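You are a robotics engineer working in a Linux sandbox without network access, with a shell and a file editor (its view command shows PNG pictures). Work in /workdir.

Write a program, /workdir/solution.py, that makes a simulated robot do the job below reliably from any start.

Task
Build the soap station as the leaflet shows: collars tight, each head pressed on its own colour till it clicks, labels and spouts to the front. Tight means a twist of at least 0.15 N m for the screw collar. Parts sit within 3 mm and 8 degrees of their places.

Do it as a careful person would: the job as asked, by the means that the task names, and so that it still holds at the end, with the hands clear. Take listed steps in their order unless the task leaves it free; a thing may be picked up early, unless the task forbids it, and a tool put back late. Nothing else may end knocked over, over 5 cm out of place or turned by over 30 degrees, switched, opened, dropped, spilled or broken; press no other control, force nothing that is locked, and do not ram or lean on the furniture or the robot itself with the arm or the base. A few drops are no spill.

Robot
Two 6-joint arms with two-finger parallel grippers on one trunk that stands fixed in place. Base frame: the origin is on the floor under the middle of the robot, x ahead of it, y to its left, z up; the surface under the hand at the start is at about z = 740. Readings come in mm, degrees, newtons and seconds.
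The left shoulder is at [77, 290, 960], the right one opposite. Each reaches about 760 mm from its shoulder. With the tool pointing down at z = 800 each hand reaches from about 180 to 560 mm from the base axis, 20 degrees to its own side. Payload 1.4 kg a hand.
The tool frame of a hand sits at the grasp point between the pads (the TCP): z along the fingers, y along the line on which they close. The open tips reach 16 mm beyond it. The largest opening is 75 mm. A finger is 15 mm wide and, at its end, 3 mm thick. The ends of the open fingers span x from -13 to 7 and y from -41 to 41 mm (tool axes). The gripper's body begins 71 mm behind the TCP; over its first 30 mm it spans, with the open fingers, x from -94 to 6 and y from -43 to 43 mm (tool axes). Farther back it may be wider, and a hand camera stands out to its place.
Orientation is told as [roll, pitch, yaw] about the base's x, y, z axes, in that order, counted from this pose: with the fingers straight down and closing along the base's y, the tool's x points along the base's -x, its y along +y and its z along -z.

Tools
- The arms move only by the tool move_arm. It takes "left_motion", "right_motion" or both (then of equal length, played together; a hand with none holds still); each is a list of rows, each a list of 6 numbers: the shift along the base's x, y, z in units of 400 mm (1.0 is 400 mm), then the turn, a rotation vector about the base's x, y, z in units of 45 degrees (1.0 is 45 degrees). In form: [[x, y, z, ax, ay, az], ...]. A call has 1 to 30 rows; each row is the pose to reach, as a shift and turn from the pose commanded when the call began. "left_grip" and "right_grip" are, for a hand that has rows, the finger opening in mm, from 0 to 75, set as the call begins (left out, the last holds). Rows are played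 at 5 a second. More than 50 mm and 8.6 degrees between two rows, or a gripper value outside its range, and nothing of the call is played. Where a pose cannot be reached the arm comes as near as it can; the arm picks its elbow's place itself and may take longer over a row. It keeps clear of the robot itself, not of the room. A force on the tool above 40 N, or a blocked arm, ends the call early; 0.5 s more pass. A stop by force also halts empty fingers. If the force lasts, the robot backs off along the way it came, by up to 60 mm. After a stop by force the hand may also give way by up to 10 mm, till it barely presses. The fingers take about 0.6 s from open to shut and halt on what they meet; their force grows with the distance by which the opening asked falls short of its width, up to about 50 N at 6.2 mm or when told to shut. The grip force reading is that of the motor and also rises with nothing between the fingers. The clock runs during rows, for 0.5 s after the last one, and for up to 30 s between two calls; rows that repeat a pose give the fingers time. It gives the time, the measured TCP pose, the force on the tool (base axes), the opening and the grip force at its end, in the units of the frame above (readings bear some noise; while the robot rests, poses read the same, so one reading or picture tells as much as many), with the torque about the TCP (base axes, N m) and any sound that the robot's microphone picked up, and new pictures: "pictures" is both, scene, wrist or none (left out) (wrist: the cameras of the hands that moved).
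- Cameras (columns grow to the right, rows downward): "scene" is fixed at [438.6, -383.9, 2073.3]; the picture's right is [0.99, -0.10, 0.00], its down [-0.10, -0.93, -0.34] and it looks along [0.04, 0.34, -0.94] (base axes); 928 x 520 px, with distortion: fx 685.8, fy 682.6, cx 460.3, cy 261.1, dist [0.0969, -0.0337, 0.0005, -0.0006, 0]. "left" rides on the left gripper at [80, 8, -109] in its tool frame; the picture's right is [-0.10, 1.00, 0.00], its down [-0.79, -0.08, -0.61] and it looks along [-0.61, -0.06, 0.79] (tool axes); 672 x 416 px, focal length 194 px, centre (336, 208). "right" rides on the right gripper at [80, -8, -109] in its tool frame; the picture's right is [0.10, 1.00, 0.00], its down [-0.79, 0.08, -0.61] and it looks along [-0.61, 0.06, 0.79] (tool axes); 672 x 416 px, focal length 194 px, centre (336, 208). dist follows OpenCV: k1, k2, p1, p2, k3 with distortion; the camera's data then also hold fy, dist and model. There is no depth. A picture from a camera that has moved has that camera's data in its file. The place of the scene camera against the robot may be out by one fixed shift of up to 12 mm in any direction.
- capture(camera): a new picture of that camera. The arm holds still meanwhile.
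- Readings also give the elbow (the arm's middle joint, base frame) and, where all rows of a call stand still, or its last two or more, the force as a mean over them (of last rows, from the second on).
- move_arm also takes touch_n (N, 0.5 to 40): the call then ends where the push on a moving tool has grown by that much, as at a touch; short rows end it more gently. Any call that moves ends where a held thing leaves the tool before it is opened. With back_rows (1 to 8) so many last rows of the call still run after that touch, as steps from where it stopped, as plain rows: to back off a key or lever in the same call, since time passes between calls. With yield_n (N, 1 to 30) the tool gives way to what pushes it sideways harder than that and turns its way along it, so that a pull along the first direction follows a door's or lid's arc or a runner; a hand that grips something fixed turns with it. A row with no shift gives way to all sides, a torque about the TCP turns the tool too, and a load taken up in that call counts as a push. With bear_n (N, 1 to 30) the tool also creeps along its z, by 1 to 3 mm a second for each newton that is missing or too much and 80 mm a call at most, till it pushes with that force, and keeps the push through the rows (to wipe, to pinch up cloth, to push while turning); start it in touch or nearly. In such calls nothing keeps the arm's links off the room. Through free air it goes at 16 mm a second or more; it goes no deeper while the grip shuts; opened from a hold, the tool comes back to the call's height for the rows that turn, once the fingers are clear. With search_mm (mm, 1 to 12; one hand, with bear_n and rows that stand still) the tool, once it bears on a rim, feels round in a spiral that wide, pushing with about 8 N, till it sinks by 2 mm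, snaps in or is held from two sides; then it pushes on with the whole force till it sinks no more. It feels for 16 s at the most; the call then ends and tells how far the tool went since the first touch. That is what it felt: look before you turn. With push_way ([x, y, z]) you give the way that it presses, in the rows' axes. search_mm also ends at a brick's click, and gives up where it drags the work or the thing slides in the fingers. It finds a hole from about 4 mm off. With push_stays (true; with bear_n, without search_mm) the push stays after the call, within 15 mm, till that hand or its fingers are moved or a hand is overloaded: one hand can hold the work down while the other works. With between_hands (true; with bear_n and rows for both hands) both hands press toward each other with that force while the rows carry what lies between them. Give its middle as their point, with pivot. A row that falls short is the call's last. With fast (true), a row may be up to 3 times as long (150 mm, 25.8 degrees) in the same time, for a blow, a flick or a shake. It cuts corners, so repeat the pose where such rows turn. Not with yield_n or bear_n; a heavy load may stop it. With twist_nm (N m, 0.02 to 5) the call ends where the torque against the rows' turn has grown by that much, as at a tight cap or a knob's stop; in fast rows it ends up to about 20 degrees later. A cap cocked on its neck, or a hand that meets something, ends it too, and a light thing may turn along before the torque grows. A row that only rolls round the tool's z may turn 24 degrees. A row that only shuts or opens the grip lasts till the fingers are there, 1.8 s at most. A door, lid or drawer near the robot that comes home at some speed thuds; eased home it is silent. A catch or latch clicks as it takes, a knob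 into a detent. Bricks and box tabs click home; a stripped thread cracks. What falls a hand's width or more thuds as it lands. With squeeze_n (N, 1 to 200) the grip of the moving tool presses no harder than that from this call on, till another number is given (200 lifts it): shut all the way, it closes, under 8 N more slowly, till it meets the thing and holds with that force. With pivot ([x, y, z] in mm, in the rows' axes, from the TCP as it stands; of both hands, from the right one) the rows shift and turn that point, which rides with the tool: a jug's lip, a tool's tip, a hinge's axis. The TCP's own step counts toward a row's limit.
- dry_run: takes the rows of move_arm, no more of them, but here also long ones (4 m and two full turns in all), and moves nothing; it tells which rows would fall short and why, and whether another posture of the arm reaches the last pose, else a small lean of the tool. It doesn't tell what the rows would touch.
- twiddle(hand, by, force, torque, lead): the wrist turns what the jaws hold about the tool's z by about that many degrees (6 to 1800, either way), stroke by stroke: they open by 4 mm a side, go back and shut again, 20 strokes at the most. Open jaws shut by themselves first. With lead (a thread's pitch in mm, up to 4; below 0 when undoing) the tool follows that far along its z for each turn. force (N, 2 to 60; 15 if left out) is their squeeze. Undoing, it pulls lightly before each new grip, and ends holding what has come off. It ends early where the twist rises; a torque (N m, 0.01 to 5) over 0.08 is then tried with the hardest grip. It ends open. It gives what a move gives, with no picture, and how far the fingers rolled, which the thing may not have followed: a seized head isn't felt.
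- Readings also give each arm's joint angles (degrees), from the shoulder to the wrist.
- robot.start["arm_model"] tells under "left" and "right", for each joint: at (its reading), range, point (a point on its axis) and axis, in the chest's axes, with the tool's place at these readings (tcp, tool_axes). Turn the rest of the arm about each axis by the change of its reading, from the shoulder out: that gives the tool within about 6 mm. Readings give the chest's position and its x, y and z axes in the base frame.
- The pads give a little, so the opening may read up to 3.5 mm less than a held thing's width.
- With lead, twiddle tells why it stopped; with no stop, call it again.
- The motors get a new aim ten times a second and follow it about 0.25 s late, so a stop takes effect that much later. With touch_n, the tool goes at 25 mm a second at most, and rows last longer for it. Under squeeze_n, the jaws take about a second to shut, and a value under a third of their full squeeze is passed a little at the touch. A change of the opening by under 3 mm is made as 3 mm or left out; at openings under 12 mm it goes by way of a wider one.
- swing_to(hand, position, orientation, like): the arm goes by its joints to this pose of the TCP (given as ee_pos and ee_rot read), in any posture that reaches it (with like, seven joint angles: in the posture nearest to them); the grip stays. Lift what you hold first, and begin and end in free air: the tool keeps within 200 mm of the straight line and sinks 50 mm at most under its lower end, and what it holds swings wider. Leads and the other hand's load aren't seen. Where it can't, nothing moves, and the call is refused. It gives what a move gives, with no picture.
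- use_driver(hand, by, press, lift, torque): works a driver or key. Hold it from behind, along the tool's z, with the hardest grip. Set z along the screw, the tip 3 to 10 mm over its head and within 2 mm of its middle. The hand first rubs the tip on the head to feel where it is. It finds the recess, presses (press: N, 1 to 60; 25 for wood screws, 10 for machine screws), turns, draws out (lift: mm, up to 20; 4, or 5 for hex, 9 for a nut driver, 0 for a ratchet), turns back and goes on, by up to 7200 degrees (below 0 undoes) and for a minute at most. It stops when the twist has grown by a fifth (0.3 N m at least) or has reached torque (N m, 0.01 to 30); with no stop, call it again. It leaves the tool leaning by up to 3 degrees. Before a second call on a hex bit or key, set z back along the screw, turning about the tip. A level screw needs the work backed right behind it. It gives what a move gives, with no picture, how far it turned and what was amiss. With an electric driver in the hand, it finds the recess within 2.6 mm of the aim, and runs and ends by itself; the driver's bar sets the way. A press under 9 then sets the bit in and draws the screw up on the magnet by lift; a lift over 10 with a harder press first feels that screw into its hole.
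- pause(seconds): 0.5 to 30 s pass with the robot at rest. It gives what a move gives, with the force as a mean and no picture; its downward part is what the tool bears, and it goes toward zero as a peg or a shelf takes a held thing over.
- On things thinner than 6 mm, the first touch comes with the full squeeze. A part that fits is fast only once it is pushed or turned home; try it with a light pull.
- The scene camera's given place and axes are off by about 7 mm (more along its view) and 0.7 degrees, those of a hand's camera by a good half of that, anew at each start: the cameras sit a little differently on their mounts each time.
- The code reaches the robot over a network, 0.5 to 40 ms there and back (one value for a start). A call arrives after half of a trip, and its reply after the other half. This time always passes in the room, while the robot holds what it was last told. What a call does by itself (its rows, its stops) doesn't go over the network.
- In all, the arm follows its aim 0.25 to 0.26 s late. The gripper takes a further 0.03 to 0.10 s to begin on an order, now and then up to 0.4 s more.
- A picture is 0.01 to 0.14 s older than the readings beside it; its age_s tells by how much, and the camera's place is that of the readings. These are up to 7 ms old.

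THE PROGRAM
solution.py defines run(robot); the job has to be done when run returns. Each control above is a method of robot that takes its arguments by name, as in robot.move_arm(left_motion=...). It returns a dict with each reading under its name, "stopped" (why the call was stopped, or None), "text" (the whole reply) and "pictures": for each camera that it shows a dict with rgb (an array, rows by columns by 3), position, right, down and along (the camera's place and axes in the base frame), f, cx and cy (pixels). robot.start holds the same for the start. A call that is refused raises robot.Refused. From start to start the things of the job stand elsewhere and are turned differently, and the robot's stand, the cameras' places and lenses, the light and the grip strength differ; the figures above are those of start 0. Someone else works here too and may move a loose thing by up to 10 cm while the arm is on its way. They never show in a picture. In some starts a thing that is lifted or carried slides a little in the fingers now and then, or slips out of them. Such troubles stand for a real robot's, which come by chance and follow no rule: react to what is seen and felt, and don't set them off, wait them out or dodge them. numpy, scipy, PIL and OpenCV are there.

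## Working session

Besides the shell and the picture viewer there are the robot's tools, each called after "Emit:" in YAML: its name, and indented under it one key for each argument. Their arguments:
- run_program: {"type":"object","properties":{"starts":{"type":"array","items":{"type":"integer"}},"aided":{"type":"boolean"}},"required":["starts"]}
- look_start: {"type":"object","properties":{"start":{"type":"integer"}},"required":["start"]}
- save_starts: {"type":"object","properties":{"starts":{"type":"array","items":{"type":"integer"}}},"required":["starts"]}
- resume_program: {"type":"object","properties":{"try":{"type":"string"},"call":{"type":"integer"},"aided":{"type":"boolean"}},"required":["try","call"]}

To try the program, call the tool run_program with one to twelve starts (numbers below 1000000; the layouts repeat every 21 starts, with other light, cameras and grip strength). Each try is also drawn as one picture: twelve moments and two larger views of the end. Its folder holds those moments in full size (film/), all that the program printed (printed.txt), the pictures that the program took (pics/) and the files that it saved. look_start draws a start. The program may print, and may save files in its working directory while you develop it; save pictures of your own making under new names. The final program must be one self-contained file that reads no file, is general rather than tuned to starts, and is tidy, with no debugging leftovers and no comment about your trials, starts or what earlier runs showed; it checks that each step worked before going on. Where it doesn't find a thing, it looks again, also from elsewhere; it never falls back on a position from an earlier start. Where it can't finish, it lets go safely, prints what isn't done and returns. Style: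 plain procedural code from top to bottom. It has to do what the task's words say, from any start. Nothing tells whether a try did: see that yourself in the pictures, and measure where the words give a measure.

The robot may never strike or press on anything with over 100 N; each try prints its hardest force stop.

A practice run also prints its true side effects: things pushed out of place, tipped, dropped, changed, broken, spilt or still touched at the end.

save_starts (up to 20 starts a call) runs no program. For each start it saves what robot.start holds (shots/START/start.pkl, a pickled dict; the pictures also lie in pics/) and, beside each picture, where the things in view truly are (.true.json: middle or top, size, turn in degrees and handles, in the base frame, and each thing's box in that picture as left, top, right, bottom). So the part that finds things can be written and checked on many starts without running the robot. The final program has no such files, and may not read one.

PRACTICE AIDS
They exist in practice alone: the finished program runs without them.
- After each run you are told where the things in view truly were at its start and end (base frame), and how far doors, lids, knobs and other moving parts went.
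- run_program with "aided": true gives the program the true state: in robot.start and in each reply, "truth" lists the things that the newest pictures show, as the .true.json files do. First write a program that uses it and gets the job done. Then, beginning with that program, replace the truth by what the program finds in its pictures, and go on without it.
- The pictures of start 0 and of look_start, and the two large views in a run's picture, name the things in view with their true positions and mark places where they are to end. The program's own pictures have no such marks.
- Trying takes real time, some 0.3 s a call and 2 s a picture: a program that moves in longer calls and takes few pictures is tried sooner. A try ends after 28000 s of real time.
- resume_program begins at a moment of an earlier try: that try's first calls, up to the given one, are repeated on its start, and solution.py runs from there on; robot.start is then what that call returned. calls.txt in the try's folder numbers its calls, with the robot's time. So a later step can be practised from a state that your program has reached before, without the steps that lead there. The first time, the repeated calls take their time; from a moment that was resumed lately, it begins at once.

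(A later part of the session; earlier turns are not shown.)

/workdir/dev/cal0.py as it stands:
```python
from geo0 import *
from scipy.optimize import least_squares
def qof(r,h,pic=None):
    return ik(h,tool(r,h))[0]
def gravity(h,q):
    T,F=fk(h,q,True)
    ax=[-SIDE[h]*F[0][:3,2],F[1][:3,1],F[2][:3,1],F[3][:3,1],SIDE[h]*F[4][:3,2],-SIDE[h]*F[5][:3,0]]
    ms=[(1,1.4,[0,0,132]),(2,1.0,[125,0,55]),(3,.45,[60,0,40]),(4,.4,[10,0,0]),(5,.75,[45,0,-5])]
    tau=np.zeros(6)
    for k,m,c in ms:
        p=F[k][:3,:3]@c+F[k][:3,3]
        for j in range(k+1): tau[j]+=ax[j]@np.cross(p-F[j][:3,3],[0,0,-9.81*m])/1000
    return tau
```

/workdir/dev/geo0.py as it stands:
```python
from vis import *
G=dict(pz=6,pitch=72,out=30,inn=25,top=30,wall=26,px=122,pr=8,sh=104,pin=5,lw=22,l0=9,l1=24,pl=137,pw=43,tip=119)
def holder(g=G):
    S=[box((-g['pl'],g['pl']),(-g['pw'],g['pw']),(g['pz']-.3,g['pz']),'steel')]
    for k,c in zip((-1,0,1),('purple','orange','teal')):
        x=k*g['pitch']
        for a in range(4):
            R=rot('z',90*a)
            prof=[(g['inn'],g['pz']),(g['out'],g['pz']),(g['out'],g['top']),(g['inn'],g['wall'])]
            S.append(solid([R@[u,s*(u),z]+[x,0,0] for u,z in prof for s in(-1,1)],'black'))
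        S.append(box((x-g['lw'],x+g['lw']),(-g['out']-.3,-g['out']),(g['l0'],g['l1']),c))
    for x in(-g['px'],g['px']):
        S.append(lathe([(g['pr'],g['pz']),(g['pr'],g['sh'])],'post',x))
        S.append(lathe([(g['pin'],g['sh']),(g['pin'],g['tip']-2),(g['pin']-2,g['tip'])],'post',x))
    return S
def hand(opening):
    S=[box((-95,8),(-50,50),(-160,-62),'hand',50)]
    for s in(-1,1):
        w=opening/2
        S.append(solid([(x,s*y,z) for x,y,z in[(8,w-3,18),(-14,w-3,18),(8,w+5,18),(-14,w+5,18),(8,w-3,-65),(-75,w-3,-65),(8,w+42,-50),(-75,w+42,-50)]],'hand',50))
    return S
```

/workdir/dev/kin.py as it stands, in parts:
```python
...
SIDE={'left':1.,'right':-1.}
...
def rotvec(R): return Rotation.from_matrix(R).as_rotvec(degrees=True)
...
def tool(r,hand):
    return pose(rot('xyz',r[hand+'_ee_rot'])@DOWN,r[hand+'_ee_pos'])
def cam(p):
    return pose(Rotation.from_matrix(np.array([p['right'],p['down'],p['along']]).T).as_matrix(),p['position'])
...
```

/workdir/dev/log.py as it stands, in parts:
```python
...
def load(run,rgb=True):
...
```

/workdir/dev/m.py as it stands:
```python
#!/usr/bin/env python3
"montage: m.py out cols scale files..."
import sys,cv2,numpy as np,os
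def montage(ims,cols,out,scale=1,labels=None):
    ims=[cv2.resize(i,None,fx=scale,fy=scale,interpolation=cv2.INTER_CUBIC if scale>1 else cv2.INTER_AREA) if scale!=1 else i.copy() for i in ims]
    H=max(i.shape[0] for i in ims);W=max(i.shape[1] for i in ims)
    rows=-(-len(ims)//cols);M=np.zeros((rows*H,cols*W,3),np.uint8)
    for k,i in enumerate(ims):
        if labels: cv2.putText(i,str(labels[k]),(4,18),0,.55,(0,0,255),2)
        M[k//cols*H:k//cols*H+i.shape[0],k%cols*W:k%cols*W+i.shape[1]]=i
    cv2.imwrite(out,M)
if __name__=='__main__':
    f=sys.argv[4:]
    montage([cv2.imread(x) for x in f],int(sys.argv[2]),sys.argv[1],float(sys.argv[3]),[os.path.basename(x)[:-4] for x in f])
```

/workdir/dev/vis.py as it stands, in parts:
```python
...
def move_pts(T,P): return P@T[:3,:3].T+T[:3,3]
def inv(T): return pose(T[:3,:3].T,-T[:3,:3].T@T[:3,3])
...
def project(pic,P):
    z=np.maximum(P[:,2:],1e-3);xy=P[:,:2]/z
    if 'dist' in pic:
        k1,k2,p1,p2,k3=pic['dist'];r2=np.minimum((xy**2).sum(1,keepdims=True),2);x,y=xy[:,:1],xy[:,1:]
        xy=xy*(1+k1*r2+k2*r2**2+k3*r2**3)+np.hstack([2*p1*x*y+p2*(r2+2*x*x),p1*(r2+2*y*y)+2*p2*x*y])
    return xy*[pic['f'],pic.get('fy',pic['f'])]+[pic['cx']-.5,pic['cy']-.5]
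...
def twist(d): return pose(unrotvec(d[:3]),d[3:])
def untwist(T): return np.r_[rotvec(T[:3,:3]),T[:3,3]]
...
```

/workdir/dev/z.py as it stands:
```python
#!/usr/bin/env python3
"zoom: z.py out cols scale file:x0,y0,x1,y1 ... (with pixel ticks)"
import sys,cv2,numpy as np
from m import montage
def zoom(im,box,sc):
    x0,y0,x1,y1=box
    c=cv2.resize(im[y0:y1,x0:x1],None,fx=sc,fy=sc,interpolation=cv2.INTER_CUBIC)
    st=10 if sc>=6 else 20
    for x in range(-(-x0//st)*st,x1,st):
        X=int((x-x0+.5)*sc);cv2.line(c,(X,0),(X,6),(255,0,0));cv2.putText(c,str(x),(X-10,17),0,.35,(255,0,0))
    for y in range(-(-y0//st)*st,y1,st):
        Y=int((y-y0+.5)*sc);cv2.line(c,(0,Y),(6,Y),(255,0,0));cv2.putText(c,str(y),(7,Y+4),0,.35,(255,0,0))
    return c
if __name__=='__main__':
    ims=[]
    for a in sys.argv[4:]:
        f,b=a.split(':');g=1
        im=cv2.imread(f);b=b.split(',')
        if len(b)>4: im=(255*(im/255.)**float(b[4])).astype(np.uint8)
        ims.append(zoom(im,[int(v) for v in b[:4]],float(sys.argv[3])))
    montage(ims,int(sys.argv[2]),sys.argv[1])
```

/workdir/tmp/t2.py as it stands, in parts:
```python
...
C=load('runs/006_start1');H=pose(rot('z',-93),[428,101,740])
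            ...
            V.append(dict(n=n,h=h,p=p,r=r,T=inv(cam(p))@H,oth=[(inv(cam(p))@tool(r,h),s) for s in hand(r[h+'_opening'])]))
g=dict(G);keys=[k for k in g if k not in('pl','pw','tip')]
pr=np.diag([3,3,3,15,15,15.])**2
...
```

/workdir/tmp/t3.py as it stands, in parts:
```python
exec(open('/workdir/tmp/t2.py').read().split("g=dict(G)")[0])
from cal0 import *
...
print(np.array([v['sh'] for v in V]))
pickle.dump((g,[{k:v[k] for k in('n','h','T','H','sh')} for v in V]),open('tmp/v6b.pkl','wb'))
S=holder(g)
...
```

```bash
cd /workdir; cat > tmp/t7.py <<'E'
exec(open('/workdir/tmp/t2.py').read().split("g=dict(G)")[0])
from bundle import *
import scipy.linalg as sl
g,old=pickle.load(open('tmp/v6b.pkl','rb'))
for v,o in zip(V,old): v.update(o);v['q']=qof(v['r'],v['h']);v['M']=inv(tool(v['r'],v['h']))@cam(v['p']);v['tau']=gravity(v['h'],v['q']);v['dq']=v['q']-qof(C[v['n']-1][3],v['h'])
H=H@twist([0,0,0,0,0,2])
def trial(name,feat,sig,show=False):
  for h in SIDE:
    W=[v for v in V if v['h']==h and v['n'] not in(24,)]
    for v in W: v['F']=np.array(feat(v));v['L']=sl.cholesky(np.linalg.inv(np.linalg.inv(v['H']*.5)+np.diag([.05,.05,.05,.2,.2,.2])**2))
    k=len(sig)
    def pred(v,x): return inv(fk(v['h'],v['q']+(x[12:].reshape(k,6)*v['F']).sum(0))@v['M']@twist(x[:6]))@H@twist(x[6:12])
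    pr=np.r_[[.4]*3,[4]*3,.01,.01,.3,.3,.3,1,np.repeat(sig,6)]
    f=lambda x:np.concatenate([v['L']@untwist(inv(v['T'])@pred(v,x)) for v in W]+[x/pr])
    r=least_squares(f,np.zeros(len(pr)));x=r.x
    E=np.array([untwist(inv(v['T'])@pred(v,x)) for v in W])
    print(name,h,'cost',round(r.cost),'res',E.std(0),'mount',x[:6]);print(x[12:].reshape(k,6))
    if show:
      for v in W:
        Tt=H@twist(x[6:12])@inv(v['T'])@inv(v['M']@twist(x[:6]))
        print(v['n'],v['q'].round(0),ik(h,Tt)[0]-v['q'],v['tau'],np.sign(v['dq']).astype(int))
if __name__=='__main__':
  one=np.ones(6)
  trial('off',lambda v:[one],[3])
  trial('off+tau',lambda v:[one,v['tau']],[3,.5])
  trial('+dir',lambda v:[one,v['tau'],np.tanh(v['dq']/1)],[3,.5,1])
  trial('+gain',lambda v:[one,v['tau'],np.tanh(v['dq']/1),np.radians(v['q']-[0,45,90,0,90,0])],[3,.5,1,2])
  trial('+sgn tau',lambda v:[one,v['tau'],np.tanh(v['dq']/1),np.radians(v['q']-[0,45,90,0,90,0]),np.tanh(v['tau']/.1)],[3,.5,1,2,1])
E
python3 tmp/t7.py
```

```text
off left cost 2067 res [0.21 0.3  0.2  0.75 0.74 1.22] mount [ -0.29   0.32   0.29   1.23   1.14 -11.41]
[[ 0.47  0.64 -1.36 -2.58 -1.1   3.12]]
off right cost 578 res [0.26 0.23 0.14 0.76 0.76 0.68] mount [-0.16 -0.12 -0.01 -0.52 -2.45 -9.09]
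[[-0.28  0.6  -0.5  -0.33 -0.59  0.28]]
off+tau left cost 1168 res [0.45 0.2  0.19 1.26 0.71 0.79] mount [-0.05  0.47  0.16  1.11  0.77 -8.18]
[[ 0.49 -4.16  3.26 -3.45 -1.07  3.02]
 [ 0.    0.22 -0.29  0.38  2.19  1.19]]
off+tau right cost 486 res [0.17 0.18 0.13 0.88 0.7  0.67] mount [-0.19 -0.16 -0.12 -0.28 -4.66 -6.39]
[[-0.26 -0.43 -0.8  -0.43 -0.59  0.26]
 [-0.    0.04  0.11  0.28  0.91  0.32]]
+dir left cost 1030 res [0.49 0.19 0.24 1.11 0.77 0.8 ] mount [-0.02  0.42  0.14  1.24  0.16 -7.9 ]
[[ 0.49 -4.76  4.08 -3.58 -1.02  3.02]
 [ 0.    0.25 -0.38  0.54  1.97  1.09]
 [ 0.1   0.01  0.03  0.02 -0.04 -0.09]]
+dir right cost 452 res [0.17 0.16 0.13 0.85 0.66 0.62] mount [-0.16 -0.14 -0.11 -0.32 -4.72 -6.27]
[[-0.26 -0.61 -0.71 -0.39 -0.58  0.3 ]
 [-0.    0.05  0.09  0.27  0.75  0.18]
 [-0.01 -0.    0.02  0.   -0.06 -0.07]]
+gain left cost 818 res [0.54 0.14 0.33 0.72 0.84 0.94] mount [ 0.08  0.2   0.02  2.15 -0.17 -7.55]
[[ 0.04 -4.26  4.73 -2.49 -0.95  2.78]
 [-0.    0.14 -0.37  0.06  2.54  1.36]
 [ 0.03 -0.03  0.01  0.04 -0.05 -0.1 ]
 [ 1.13  0.55 -0.58 -1.01  0.73 -0.04]]
+gain right cost 367 res [0.18 0.17 0.14 0.8  0.58 0.57] mount [-0.29 -0.17 -0.13  0.02 -6.69 -4.4 ]
[[-0.67 -0.88 -1.45  0.28 -0.61  0.12]
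 [ 0.    0.04  0.26  0.17 -0.93  0.26]
 [-0.03 -0.02 -0.01  0.01 -0.06 -0.07]
 [ 0.51  0.79  0.31 -0.11 -1.11  0.12]]
+sgn tau left cost 675 res [0.58 0.18 0.32 0.6  0.74 0.79] mount [-0.08  0.17  0.03  2.14 -1.46 -7.48]
[[-0.1  -3.84  4.73 -2.92 -0.89  2.78]
 [-0.    0.16 -0.46  0.37  1.67  0.11]
 [-0.   -0.05 -0.01  0.02 -0.06 -0.05]
 [ 1.5   0.75 -0.33 -0.63  1.19  0.17]
 [ 0.   -0.43  0.53 -0.04  0.26  4.39]]
+sgn tau right cost 357 res [0.18 0.17 0.13 0.82 0.57 0.57] mount [-0.32 -0.14 -0.1  -0.05 -6.97 -4.34]
[[-0.64 -0.35 -1.44 -0.77 -0.57  0.11]
 [-0.    0.    0.29  0.11 -0.74  0.02]
 [-0.03 -0.02 -0.    0.01 -0.06 -0.07]
 [ 0.49  1.02  0.32 -0.09 -1.14  0.17]
 [-0.   -0.04 -0.16  1.03 -0.04  0.82]]
```

```bash
cd /workdir; cat > tmp/t8.py <<'E'
exec(open('/workdir/tmp/t7.py').read().split("if __name__")[0])
one=np.ones(6)
trial('off',lambda v:[one],[3],True)
E
python3 tmp/t8.py | cut -c1-150
```

```text
off left cost 2067 res [0.21 0.3  0.2  0.75 0.74 1.22] mount [ -0.29   0.32   0.29   1.23   1.14 -11.41]
[[ 0.47  0.64 -1.36 -2.58 -1.1   3.12]]
1 [ 12.  19.  87.  68.  62. -80.] [ 1.41 -0.65 -0.25 -3.53  0.17  4.25] [0.   8.47 5.62 0.34 0.26 0.  ] [ 1  1 -1 -1 -1 -1]
2 [ 40.  35.  62.  69. 102.   8.] [ 0.75  0.43 -0.76 -3.   -0.91  3.48] [ 0.   10.73  5.77  0.55 -0.12  0.01] [ 1  1 -1  1  1  1]
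3 [ 24.  -1. 118.  29.  99.  30.] [ 0.25 -0.09 -0.79 -2.89 -1.24  2.82] [ 0.    6.14  6.27  1.08 -0.07 -0.01] [-1 -1  1 -1 -1  1]
4 [ 11.   4. 115.  43.  69.  -8.] [ 0.8  -0.04 -0.63 -3.15 -0.81  3.08] [ 0.    6.33  5.81  0.65  0.21 -0.01] [-1  1 -1  1 -1 -1]
5 [32. 37. 63. 69. 91. 48.] [ 0.47 -0.56  0.95 -4.2  -1.15  3.1 ] [ 0.   10.88  5.72  0.46  0.02 -0.  ] [ 1  1 -1  1  1  1]
6 [23. 20. 91. 61. 93. 45.] [ 0.28 -0.53  0.5  -3.94 -1.31  2.92] [ 0.    8.57  5.64  0.38 -0.01 -0.  ] [-1 -1  1 -1  1 -1]
7 [ 26.  38.  58.  80.  84. -36.] [ 0.88 -0.87  1.35 -4.38 -0.39  3.69] [ 0.   10.77  5.48  0.29  0.04 -0.  ] [ 1  1 -1  1 -1 -1]
8 [ 20.  41.  62.  75.  85. -13.] [ 0.71 -0.96  1.47 -4.47 -0.66  3.48] [ 0.   11.08  5.49  0.22  0.05 -0.  ] [-1  1  1 -1  1  1]
9 [ 15.  -3. 118.  42.  87.   4.] [ 0.46  0.13 -0.89 -2.95 -1.15  2.88] [ 0.    5.61  6.05  0.82  0.03 -0.  ] [-1 -1  1 -1  1  1]
10 [ 44.  39.  66.  66.  94. -52.] [ 0.89  0.39 -0.58 -3.22 -0.58  3.87] [ 0.   11.11  5.71  0.42 -0.08  0.01] [ 1  1 -1  1  1 -1]
11 [  4.   1. 125.  26.  68.  -6.] [ 0.84 -0.1  -0.89 -2.81 -0.61  3.01] [ 0.    6.09  5.9   0.93  0.21 -0.01] [-1 -1  1 -1 -1  1]
12 [ 31.  40.  58.  77. 100. -13.] [ 0.87 -0.62  1.11 -4.12 -0.68  3.67] [ 0.   11.04  5.51  0.28 -0.12  0.01] [ 1  1 -1  1  1 -1]
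13 [ 22.  11. 100.  53.  81. -44.] [ 1.08 -0.02 -0.49 -3.26 -0.29  3.66] [0.   7.55 5.85 0.59 0.07 0.  ] [-1 -1  1 -1 -1 -1]
14 [ 7. 49. 53. 83. 69. 25.] [ 0.56 -1.51  2.72 -5.3  -0.89  3.22] [ 0.   11.74  5.26 -0.01  0.24 -0.01] [-1  1 -1  1 -1  1]
15 [ 42.  29.  86.  55. 114.  23.] [ 0.41  0.15 -0.56 -3.05 -1.3   3.23] [ 0.    9.79  5.69  0.46 -0.24  0.01] [ 1 -1  1 -1  1 -1]
16 [ 25.  34.  77.  49.  76. -12.] [ 0.65 -0.26  0.02 -3.6  -0.54  3.3 ] [ 0.   10.75  5.98  0.71  0.14 -0.01] [-1  1 -1 -1 -1 -1]
17 [ 32.  23.  94.  35. 101.  57.] [ 0.09  0.18 -0.53 -3.31 -1.45  2.81] [ 0.    9.47  6.12  0.93 -0.08 -0.01] [ 1 -1  1 -1  1  1]
18 [ 23.  -4. 128.  23. 100.  18.] [ 0.2   0.07 -1.11 -2.56 -1.47  2.74] [ 0.    5.5   6.06  1.05 -0.09 -0.  ] [-1 -1  1 -1 -1 -1]
19 [ 30.  31.  67.  77.  97. -20.] [ 0.86 -0.48  0.72 -3.97 -0.55  3.82] [ 0.    9.91  5.51  0.28 -0.09  0.01] [ 1  1 -1  1 -1 -1]
20 [ 36.  10. 114.  29.  73. -54.] [ 1.14 -0.32  0.15 -4.05 -0.2   3.77] [0.   7.4  5.95 0.92 0.14 0.01] [ 1 -1  1 -1 -1 -1]
21 [  9.   2. 115.  39.  76. -46.] [ 0.86 -0.29 -0.33 -3.44 -0.32  3.43] [0.   6.29 6.02 0.83 0.11 0.01] [-1 -1  1  1  1  1]
22 [ 25.   8. 114.  25.  83.  -3.] [ 0.72  0.12 -0.93 -2.83 -0.76  3.09] [ 0.    7.35  6.09  1.03  0.07 -0.  ] [ 1  1 -1 -1  1  1]
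38 [ 10.   4. 100.  70.  91.  10.] [ 0.49 -0.31 -0.38 -3.18 -1.02  3.1 ] [ 0.    6.13  5.6   0.32 -0.01  0.  ] [-1 -1  1  1  1  1]
39 [ 10.   4. 100.  70.  91.  10.] [ 0.42 -0.17 -0.51 -3.15 -1.14  2.99] [ 0.    6.13  5.6   0.32 -0.01 -0.  ] [-1  1 -1  1 -1  1]
off right cost 578 res [0.26 0.23 0.14 0.76 0.76 0.68] mount [-0.16 -0.12 -0.01 -0.52 -2.45 -9.09]
[[-0.28  0.6  -0.5  -0.33 -0.59  0.28]]
41 [44. 43. 58. 55. 85. 20.] [ 0.21  0.43 -0.27 -0.49  0.05  0.5 ] [ 0.   11.92  6.08  0.81  0.06 -0.01] [ 1  1 -1 -1 -1  1]
42 [ 57.  51.  50.  48. 105.  -2.] [ 0.05 -0.16  1.35 -1.82 -0.1   0.25] [ 0.   12.91  6.26  1.   -0.14  0.01] [ 1  1 -1 -1  1 -1]
43 [43. 42. 55. 53. 95. 39.] [-0.12  0.58 -0.36 -0.44 -0.17  0.31] [ 0.   11.93  6.21  0.98 -0.03 -0.01] [-1 -1  1  1 -1  1]
44 [41. 19. 99. 29. 89. -7.] [ 0.27  0.42 -0.12 -0.67  0.12  0.46] [0.   9.01 6.23 1.06 0.   0.  ] [-1 -1  1 -1 -1 -1]
45 [40. 38. 70. 63. 85. 44.] [ 0.16 -0.13  0.8  -1.34 -0.03  0.57] [ 0.   10.95  5.69  0.41  0.08 -0.01] [-1  1 -1  1 -1  1]
46 [53. 52. 46. 63. 92. 40.] [ 0.    0.57 -0.28 -0.55 -0.19  0.46] [ 0.   12.62  5.94  0.72  0.   -0.01] [ 1  1 -1  1  1 -1]
47 [ 73.  40.  71.  62. 130. 101.] [-0.51  0.94 -1.27  0.2  -0.91  0.17] [ 0.   11.14  5.67  0.4  -0.37 -0.01] [ 1 -1  1 -1  1  1]
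48 [40. 33. 70. 61. 88. 57.] [-0.03 -0.41  1.25 -1.65 -0.12  0.46] [ 0.   10.56  5.9   0.62  0.05 -0.01] [-1 -1 -1 -1 -1 -1]
49 [52. 32. 82. 30. 97. 24.] [-0.11  0.69 -0.63 -0.17 -0.2   0.34] [ 0.   10.93  6.34  1.11 -0.05 -0.01] [ 1 -1  1 -1  1 -1]
50 [ 49.  24.  90.  46. 100.  57.] [-0.18  0.37 -0.08 -0.64 -0.59  0.14] [ 0.    9.49  5.98  0.74 -0.08 -0.01] [-1 -1  1  1  1  1]
51 [43. 26. 91. 30. 94. 15.] [ 0.19  0.24 -0.05 -0.63  0.04  0.37] [ 0.    9.96  6.25  1.06 -0.03 -0.  ] [-1  1  1 -1 -1 -1]
52 [42. 49. 46. 63. 82. 35.] [ 0.12  0.5  -0.41 -0.4   0.05  0.45] [ 0.   12.44  5.97  0.79  0.1  -0.01] [-1  1 -1  1 -1  1]
53 [ 45.  29.  87.  30.  73. -41.] [ 0.25  0.49 -0.45 -0.24  0.49  0.52] [ 0.   10.45  6.3   1.09  0.13  0.01] [ 1 -1  1 -1 -1 -1]
54 [ 26.  40.  70.  49.  56. -57.] [ 0.28 -0.11 -0.02 -0.55  0.53  0.67] [ 0.   11.47  5.99  0.72  0.31  0.  ] [-1  1 -1  1 -1 -1]
55 [39. 41. 56. 53. 80.  9.] [ 0.3  -0.   -0.06 -0.42  0.5   0.58] [ 0.   11.82  6.19  0.97  0.1  -0.01] [ 1  1 -1  1  1  1]
56 [ 53.  26.  88.  41. 116.  43.] [-0.18  0.31  0.03 -0.69 -0.57  0.17] [ 0.    9.86  6.07  0.83 -0.23  0.  ] [ 1 -1  1 -1  1  1]
57 [ 55.  34.  69.  49. 103.  12.] [-0.12  0.51 -0.29 -0.42 -0.06  0.41] [ 0.   11.04  6.2   0.92 -0.12  0.  ] [ 1  1 -1  1 -1 -1]
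58 [ 58.  48.  52.  69. 114.  43.] [-0.38  0.9  -1.1   0.16 -0.6   0.38] [ 0.   12.03  5.72  0.47 -0.23  0.01] [ 1  1 -1  1  1  1]
59 [38. 50. 47. 77. 97. 64.] [-0.17 -0.55  1.64 -1.75 -0.35  0.41] [ 0.   12.1   5.57  0.36 -0.04 -0.  ] [-1  1 -1  1 -1  1]
60 [ 46.  51.  43.  76. 108.  76.] [-0.14 -0.16  1.07 -1.34 -0.47  0.35] [ 0.   12.28  5.62  0.44 -0.16 -0.  ] [ 1  1 -1 -1  1  1]
61 [30. 40. 69. 48. 77.  8.] [-0.03  0.05  0.07 -0.59  0.08  0.46] [ 0.   11.54  6.08  0.8   0.13 -0.01] [-1 -1  1 -1 -1 -1]
62 [41. 46. 52. 71. 87. 38.] [ 0.02 -0.16  0.92 -1.3  -0.3   0.42] [ 0.   11.85  5.72  0.49  0.05 -0.01] [ 1  1 -1  1  1  1]
64 [28. 50. 77. 53. 90. 28.] [-0.53  0.17  0.2  -0.77 -0.51  0.34] [ 0.   11.61  5.07  0.13  0.02  0.  ] [-1  1  1 -1  1 -1]
67 [ 37.  28. 119.   8. 107.  33.] [-0.64  0.67 -0.36 -1.12 -0.87 -0.24] [ 0.    8.87  4.87  0.85 -0.15 -0.  ] [ 1  1  1 -1  1  1]
75 [11.  7. 98. 75. 91. 11.] [-0.   -0.78  0.69 -0.82 -0.3   0.62] [0.   6.44 5.44 0.16 0.   0.  ] [-1 -1 -1  1 -1  1]
76 [11.  7. 98. 75. 91. 11.] [-0.04 -0.79  0.79 -0.94 -0.37  0.59] [0.   6.45 5.44 0.16 0.   0.  ] [ 1  1 -1  1  1  1]
```

```bash
cd /workdir; cat > tmp/t9.py <<'E'
import sys,pickle;sys.path.insert(0,'/workdir/dev')
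from vis import *
from z import zoom
from m import montage
from log import load
ims=[]
C=load('runs/006_start1')
for h,ns in(('left',range(1,23)),('right',range(41,63))):
    A=np.median([C[n][3]['pictures'][h]['rgb'] for n in ns],axis=0)
    ims.append(zoom((255*(A[:,:,::-1]/255)**.5).astype(np.uint8),(180,170,500,416),3))
for h,n in (('right',75),('right',76)):
    ims.append(zoom((255*(C[n][3]['pictures'][h]['rgb'][:,:,::-1]/255)**.5).astype(np.uint8),(180,170,500,416),3))
montage(ims,2,'tmp/a.png')
for s in range(0,12):
  d=pickle.load(open(f'shots/{s}/start.pkl','rb'))
  out=[]
  for h in SIDE:
    p=d['pictures'][h];M=inv(cam(p))@tool(d,h)
    out.append(project(p,move_pts(M,np.array([[0,-39,16],[0,39,16.]]))).round(1).ravel())
  if s<3: print(s,out)
E
python3 tmp/t9.py
```

```text
0 [array([286.4, 194.3, 389.1, 185.8]), array([283.4, 186.6, 385.4, 195. ])]
1 [array([284.4, 194. , 387.2, 185.7]), array([284.2, 186.8, 385.8, 195.4])]
2 [array([282.5, 194.5, 384.6, 186.1]), array([284. , 190.4, 385.6, 198.6])]
```

View /workdir/tmp/a.png

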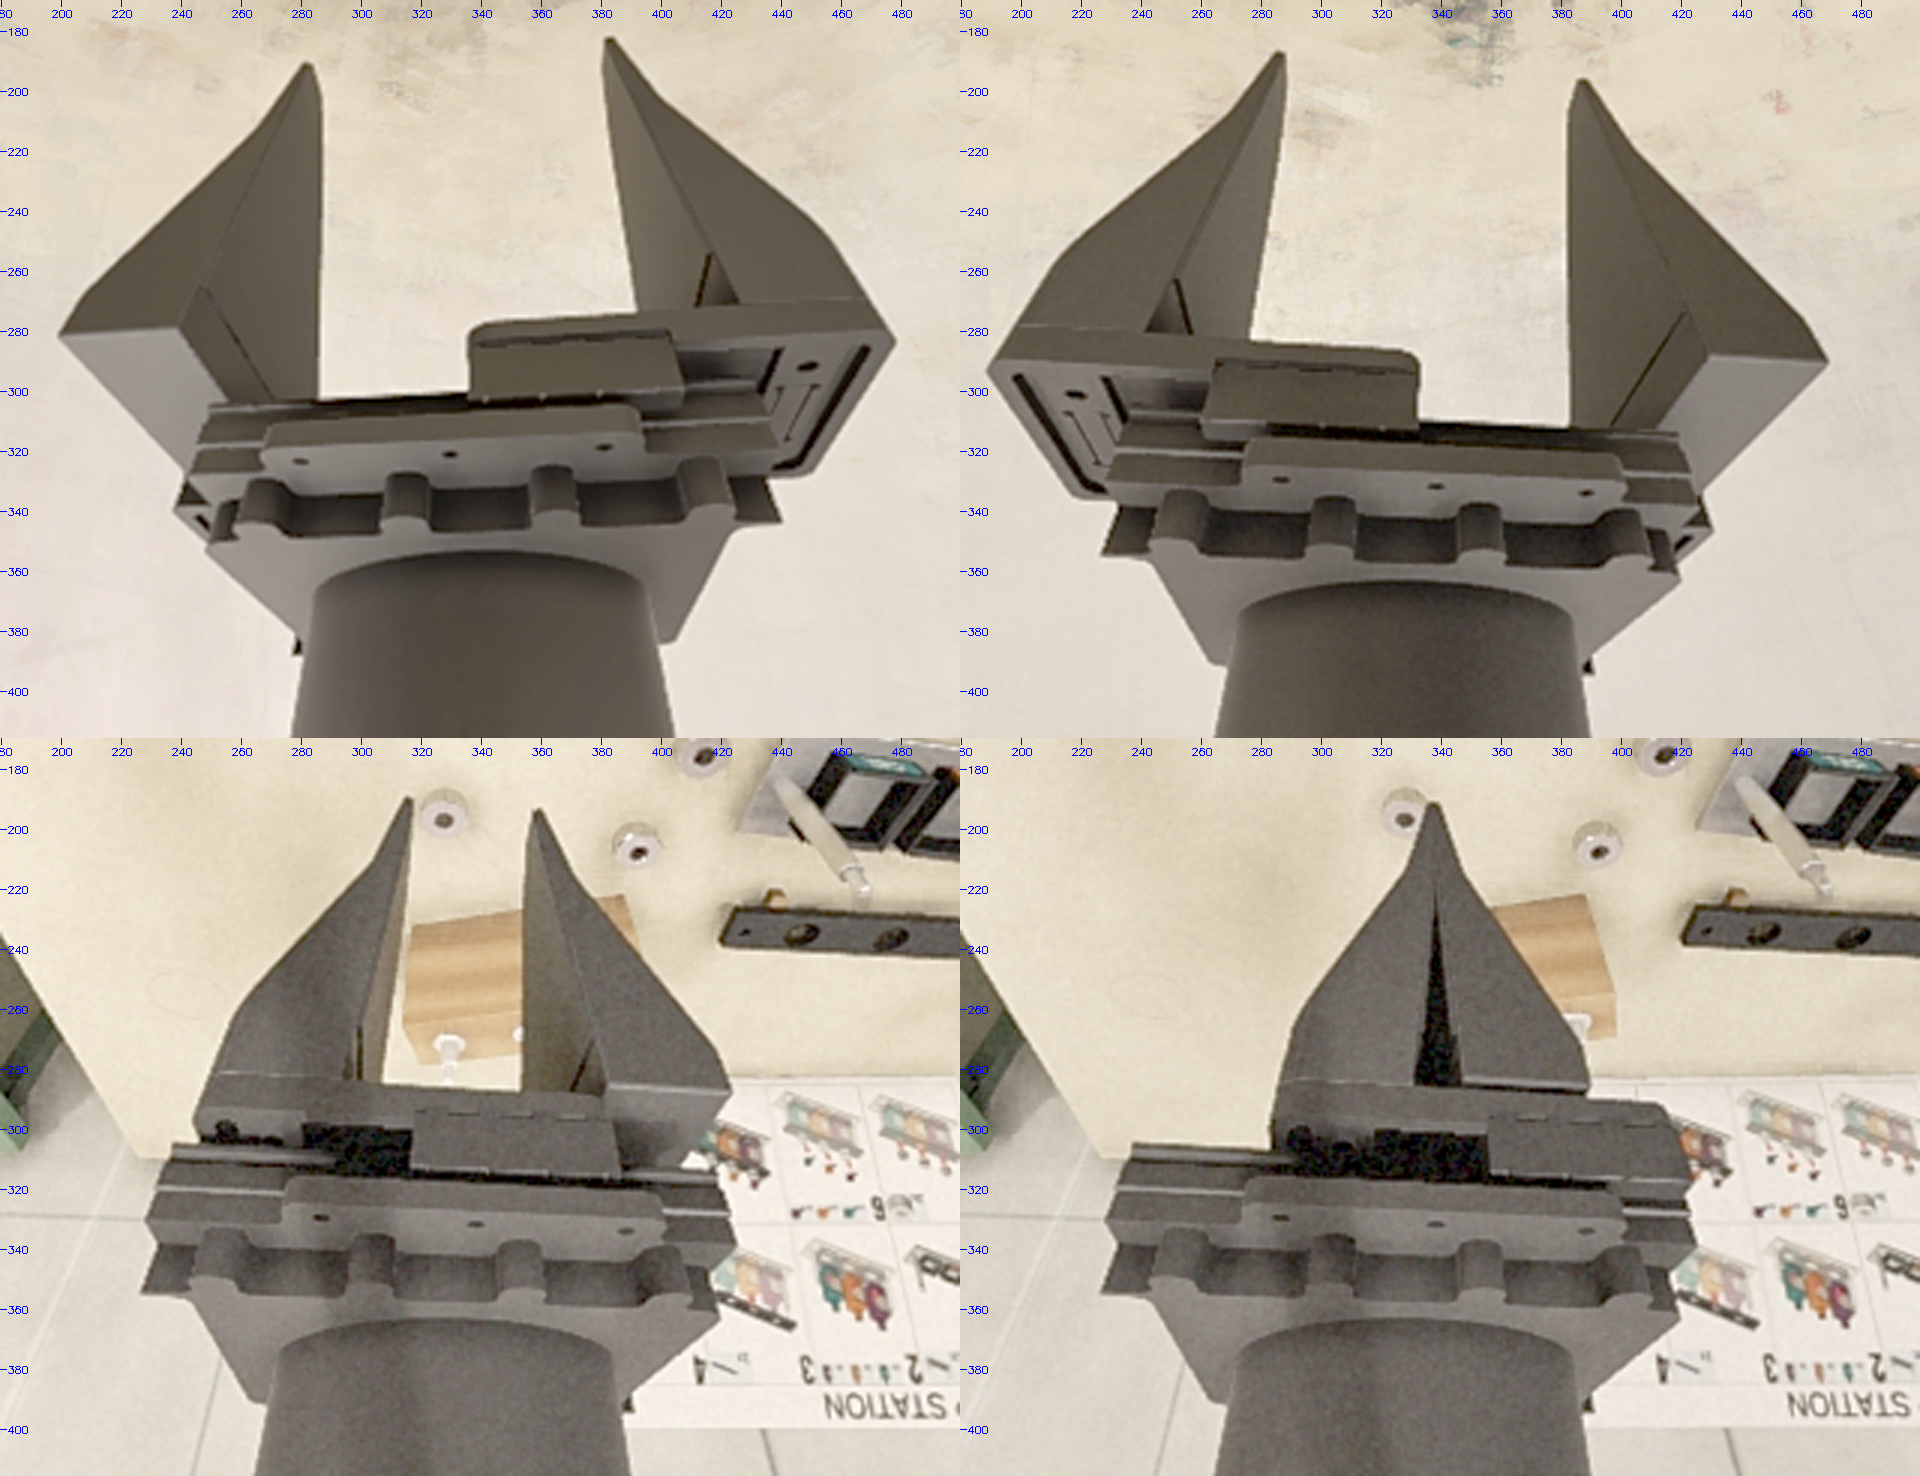

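```bash
cd /workdir; cat > tmp/t8.py <<'E'
exec(open('/workdir/tmp/t7.py').read().split("def trial")[0])
def trial(name,feat,sig,hp,sc,link=.01):
  for h in SIDE:
    W=[v for v in V if v['h']==h and v['n'] not in(24,)]
    for v in W: v['F']=np.array(feat(v));v['L']=sl.cholesky(np.linalg.inv(np.linalg.inv(v['H']*.5)+np.diag([.05,.05,.05,.2,.2,.2])**2))
    k=len(sig)
    def pred(v,x):
        T=inv(fk(v['h'],v['q']+(x[13:].reshape(k,6)*v['F']).sum(0))@v['M']@twist(x[:6]))@H@twist(x[6:12]);T[:3,3]*=1+x[12]/100;return T
    pr=np.r_[[.4]*3,[2]*3,hp,sc,np.repeat(sig,6)]
    f=lambda x:np.concatenate([v['L']@untwist(inv(v['T'])@pred(v,x)) for v in W]+[x/pr])
    r=least_squares(f,np.zeros(len(pr)));x=r.x
    E=np.array([untwist(inv(v['T'])@pred(v,x)) for v in W])
    print(name,h,'cost',round(r.cost),'res',E.std(0),'mount',x[:6],'H',x[6:13]);print(x[13:].reshape(k,6))
one=np.ones(6)
trial('z',lambda v:[one],[3],[.01,.01,.3,.3,.3,20],.01)
trial('sc',lambda v:[one],[3],[.01,.01,.3,.3,.3,20],10)
trial('free',lambda v:[one],[3],[2,2,2,10,10,20],10)
trial('tau',lambda v:[one,v['tau']],[3,.5],[.01,.01,.3,.3,.3,20],10)
E
python3 tmp/t8.py | cut -c1-190
```

```text
z left cost 2075 res [0.21 0.29 0.2  0.75 0.73 1.26] mount [ -0.27   0.37   0.23   1.06   1.33 -11.45] H [-0.05 -0.01 -0.44  6.3  13.42  3.44  0.  ]
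[[ 0.47  0.57 -1.44 -2.46 -1.11  3.05]]
z right cost 584 res [0.26 0.22 0.14 0.76 0.75 0.69] mount [-0.16 -0.15  0.03 -0.43 -2.37 -9.1 ] H [-0.04  0.03 -0.17 -1.59  1.29  2.01  0.  ]
[[-0.28  0.58 -0.52 -0.29 -0.59  0.23]]
sc left cost 2070 res [0.21 0.31 0.2  0.73 0.75 1.25] mount [ -0.3    0.37   0.25   0.99   1.12 -11.09] H [-0.05 -0.01 -0.44  6.24 13.29  3.6   0.23]
[[ 0.45  0.61 -1.47 -2.43 -1.13  3.05]]
sc right cost 582 res [0.26 0.23 0.14 0.74 0.73 0.66] mount [-0.18 -0.15  0.03 -0.39 -2.47 -8.93] H [-0.04  0.03 -0.16 -1.44  1.17  2.22  0.15]
[[-0.28  0.59 -0.56 -0.24 -0.6   0.22]]
free left cost 195 res [0.16 0.14 0.14 0.55 0.4  0.62] mount [ 0.13  0.28  0.01  1.5   0.99 -9.14] H [ 0.03 -0.59 -0.5   8.06 21.23 -0.35 -0.57]
[[ 0.06  0.43 -0.98 -3.79 -1.33  2.66]]
free right cost 329 res [0.24 0.16 0.15 0.66 0.66 0.53] mount [ 0.16  0.01  0.13 -1.1  -1.73 -7.58] H [-0.79  0.34 -0.06 -2.56  1.39  0.3   0.14]
[[-0.35  0.68 -0.43 -0.52 -0.72  0.26]]
tau left cost 847 res [0.62 0.22 0.19 0.74 0.85 0.77] mount [-0.05  0.54  0.19  0.49  0.71 -4.78] H [-0.02 -0.01 -0.4   2.28  4.93 14.11  2.26]
[[ 0.43 -5.92  2.63 -2.58 -1.15  2.91]
 [-0.    0.33 -0.21  0.56  2.05  1.25]]
tau right cost 421 res [0.19 0.21 0.13 0.88 0.61 0.6 ] mount [-0.24 -0.21 -0.13  0.13 -4.77 -5.14] H [-0.03  0.02 -0.02 -0.4   0.33  3.97  0.92]
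[[-0.28 -1.04 -1.28 -0.2  -0.64  0.15]
 [ 0.    0.08  0.2   0.25  0.81  0.26]]
```

```bash
cd /workdir; cat > tmp/t8.py <<'E'
exec(open('/workdir/tmp/t7.py').read().split("def trial")[0])
np.set_printoptions(precision=1,suppress=True,linewidth=170)
for v in V:
    Tt=H@inv(v['T'])@inv(v['M']);Tr=tool(v['r'],v['h'])
    E=inv(Tr)@Tt
    print(v['n'],v['q'].round(0).astype(int),'tool',untwist(E),'base',rotvec(Tt[:3,:3]@Tr[:3,:3].T),Tt[:3,3]-Tr[:3,3],'dq',ik(v['h'],Tt)[0]-v['q'])
E
python3 tmp/t8.py | awk 'NR%2==1'
```

```text
1 [ 12  19  87  68  62 -80] tool [ -3.9  -1.   -1.3  -1.1  -2.3 -11.4] base [-1.2 -2.7  2.9] [-2.3  4.5 10.5] dq [-0.8 -4.3  3.7 -3.5 -0.4  2.5]
3 [ 24  -1 118  29  99  30] tool [  2.5  -2.9  -3.5   3.9  -4.7 -17.7] base [-3.7 -3.1  2. ] [-12.7  -3.9  13.2] dq [ 1.  -5.9  4.2 -2.   0.1  3.8]
5 [32 37 63 69 91 48] tool [ 3.2 -2.  -3.  12.2 -4.1 -9.6] base [-3.  -2.5  2.8] [-12.   -6.6   8.4] dq [ 1.2 -6.4  8.7 -6.1 -0.3  4.2]
7 [ 26  38  58  80  84 -36] tool [-2.2 -3.8 -2.8  3.2 -7.4 -6.4] base [-2.3 -3.4  3.2] [-8.2  0.1  6.2] dq [ 0.1 -6.9  9.5 -7.  -0.2  3.4]
9 [ 15  -3 118  42  87   4] tool [  1.1  -3.9  -2.6   3.4  -3.6 -13.9] base [-2.8 -3.2  2.3] [-9.  -0.7 11.6] dq [-0.2 -5.8  3.7 -1.8 -0.8  2.6]
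11 [  4   1 125  26  68  -6] tool [  0.1  -3.8  -1.2   2.3  -2.8 -15.3] base [-1.9 -2.9  2. ] [-9.2  4.1 12.1] dq [-1.4 -5.7  4.1 -2.  -1.2  1.5]
13 [ 22  11 100  53  81 -44] tool [ -2.5  -3.3  -2.4   0.   -5.  -10.7] base [-2.6 -3.   2.8] [-6.5  0.6  9.9] dq [-0.2 -5.   4.2 -3.4 -0.4  3. ]
15 [ 42  29  86  55 114  23] tool [  2.1  -2.7  -4.6   8.6  -9.9 -12.4] base [-4.3 -2.7  2.7] [-14.8  -8.9   5.3] dq [ 1.8 -4.7  5.5 -3.6 -0.3  5.1]
17 [ 32  23  94  35 101  57] tool [  3.3  -1.1  -3.8   8.   -4.4 -15.2] base [-4.  -2.3  2.3] [-11.9  -6.7  11.4] dq [ 1.3 -4.9  5.6 -4.  -0.1  4.2]
19 [ 30  31  67  77  97 -20] tool [-1.1 -4.1 -3.8  4.  -9.6 -7.2] base [-2.9 -3.7  3.2] [-10.8  -3.5   5.6] dq [ 0.8 -6.1  7.5 -5.5 -0.2  4.1]
21 [  9   2 115  39  76 -46] tool [ -2.8  -3.4  -2.1   1.9  -1.1 -14.3] base [-2.3 -3.5  2.6] [-6.7  5.1 11.7] dq [-1.4 -5.5  4.  -2.7 -1.1  1.9]
24 [  6  29  96  47  86 -24] tool [-1.3 -4.2 -2.9  6.2  1.2 -9.1] base [-1.4 -4.   3.1] [-6.   4.9  7.9] dq [-1.2 -5.5  6.3 -5.2 -0.7  2.1]
39 [ 10   4 100  70  91  10] tool [ 1.4 -3.9 -3.   6.2 -1.6 -9.6] base [-1.8 -3.9  2.9] [-7.2 -1.6  8.9] dq [-0.3 -5.3  3.3 -2.  -0.7  2.7]
42 [ 57  51  50  48 105  -2] tool [-0.1 -0.8  0.3  9.8  1.3 -1.6] base [ 0.8 -0.4  0. ] [-6.1 -7.  -3.9] dq [ 0.1 -4.2  8.6 -5.3 -0.   0.2]
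44 [41 19 99 29 89 -7] tool [ 0.1 -0.6  0.1  7.6  0.2 -2.9] base [ 0.4 -0.4 -0.1] [-5.5 -5.8 -1.7] dq [-0.1 -2.   3.3 -1.8 -0.1  0. ]
46 [53 52 46 63 92 40] tool [-0.2 -0.2  0.3  8.5 -1.1 -1.4] base [ 0.4 -0.1 -0.3] [-8.1 -2.9 -1.3] dq [ 0.5 -3.3  6.4 -3.4  0.1  0.8]
48 [40 33 70 61 88 57] tool [-0.7 -0.5  0.4  7.5 -2.4 -2.5] base [ 0.6 -0.6 -0.4] [-8.2 -0.5  0.9] dq [ 0.7 -2.6  4.  -2.2  0.3  1. ]
50 [ 49  24  90  46 100  57] tool [-0.5  0.1  0.3  8.  -1.5 -2.9] base [ 0.6  0.  -0.1] [-8.6 -0.2 -0.2] dq [ 0.8 -1.6  2.4 -1.1 -0.1  0.9]
52 [42 49 46 63 82 35] tool [-0.1 -0.4  0.2  7.9 -1.3 -2.3] base [ 0.2 -0.3 -0.3] [-7.8 -3.  -0.2] dq [ 0.4 -3.6  6.4 -3.3  0.3  0.6]
54 [ 26  40  70  49  56 -57] tool [ 0.6 -0.  -0.   6.8 -1.4 -5.3] base [ 0.  -0.5 -0.4] [ 1.3 -8.7 -0.2] dq [-0.9 -1.1  1.8 -0.8 -0.  -0.7]
56 [ 53  26  88  41 116  43] tool [-0.5 -0.1  0.4  9.2 -0.9 -2.9] base [ 0.6 -0.  -0. ] [-9.1 -1.5 -2.9] dq [ 0.7 -1.7  3.2 -1.6 -0.   0.9]
58 [ 58  48  52  69 114  43] tool [-0.2  0.2  0.6  7.8 -0.9 -1.6] base [ 0.5  0.2 -0.5] [-7.4 -2.5 -1.7] dq [ 0.4 -2.1  4.  -1.7 -0.2  1.1]
60 [ 46  51  43  76 108  76] tool [-0.4  0.1  0.5  8.8 -1.7 -1.4] base [ 0.6 -0.2 -0.3] [-8.3  3.2 -1.8] dq [ 0.9 -2.2  4.4 -2.3 -0.1  1.3]
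62 [41 46 52 71 87 38] tool [-0.5 -0.4  0.3  8.1 -1.3 -1.8] base [ 0.5 -0.3 -0.3] [-8.1 -1.9  0.6] dq [ 0.4 -3.3  5.7 -3.  -0.   0.7]
67 [ 37  28 119   8 107  33] tool [-0.8 -0.4  0.4  5.1 -2.  -0.8] base [ 0.9 -0.4  0. ] [-4.8 -2.  -1.9] dq [-0.  -1.   2.5 -2.3 -0.5  0.2]
76 [11  7 98 75 91 11] tool [-0.4 -1.1  0.5  7.5 -1.9 -4.1] base [ 0.4 -1.1 -0.5] [-7.6 -1.8  4. ] dq [-0.3 -2.8  1.9 -0.3 -0.2  0.3]
```

```bash
cd /workdir; cat > tmp/t9.py <<'E'
import sys,pickle;sys.path.insert(0,'/workdir/dev')
from vis import *
from z import zoom
from m import montage
ims=[]
for h in SIDE:
  for s in range(0,12):
    d=pickle.load(open(f'shots/{s}/start.pkl','rb'))
    p=d['pictures'][h];M=inv(cam(p))@tool(d,h)
    im=(255*(p['rgb'][:,:,::-1]/255)**.6).astype(np.uint8)
    for u in project(p,move_pts(M,np.array([[0,-39,16],[0,39,16.]]))): cv2.circle(im,tuple(u.round().astype(int)),1,(0,0,255),-1)
    ims.append(im[165:416,180:500])
montage(ims,6,'tmp/a.png')
E
python3 tmp/t9.py
```

```text
(no output)
```

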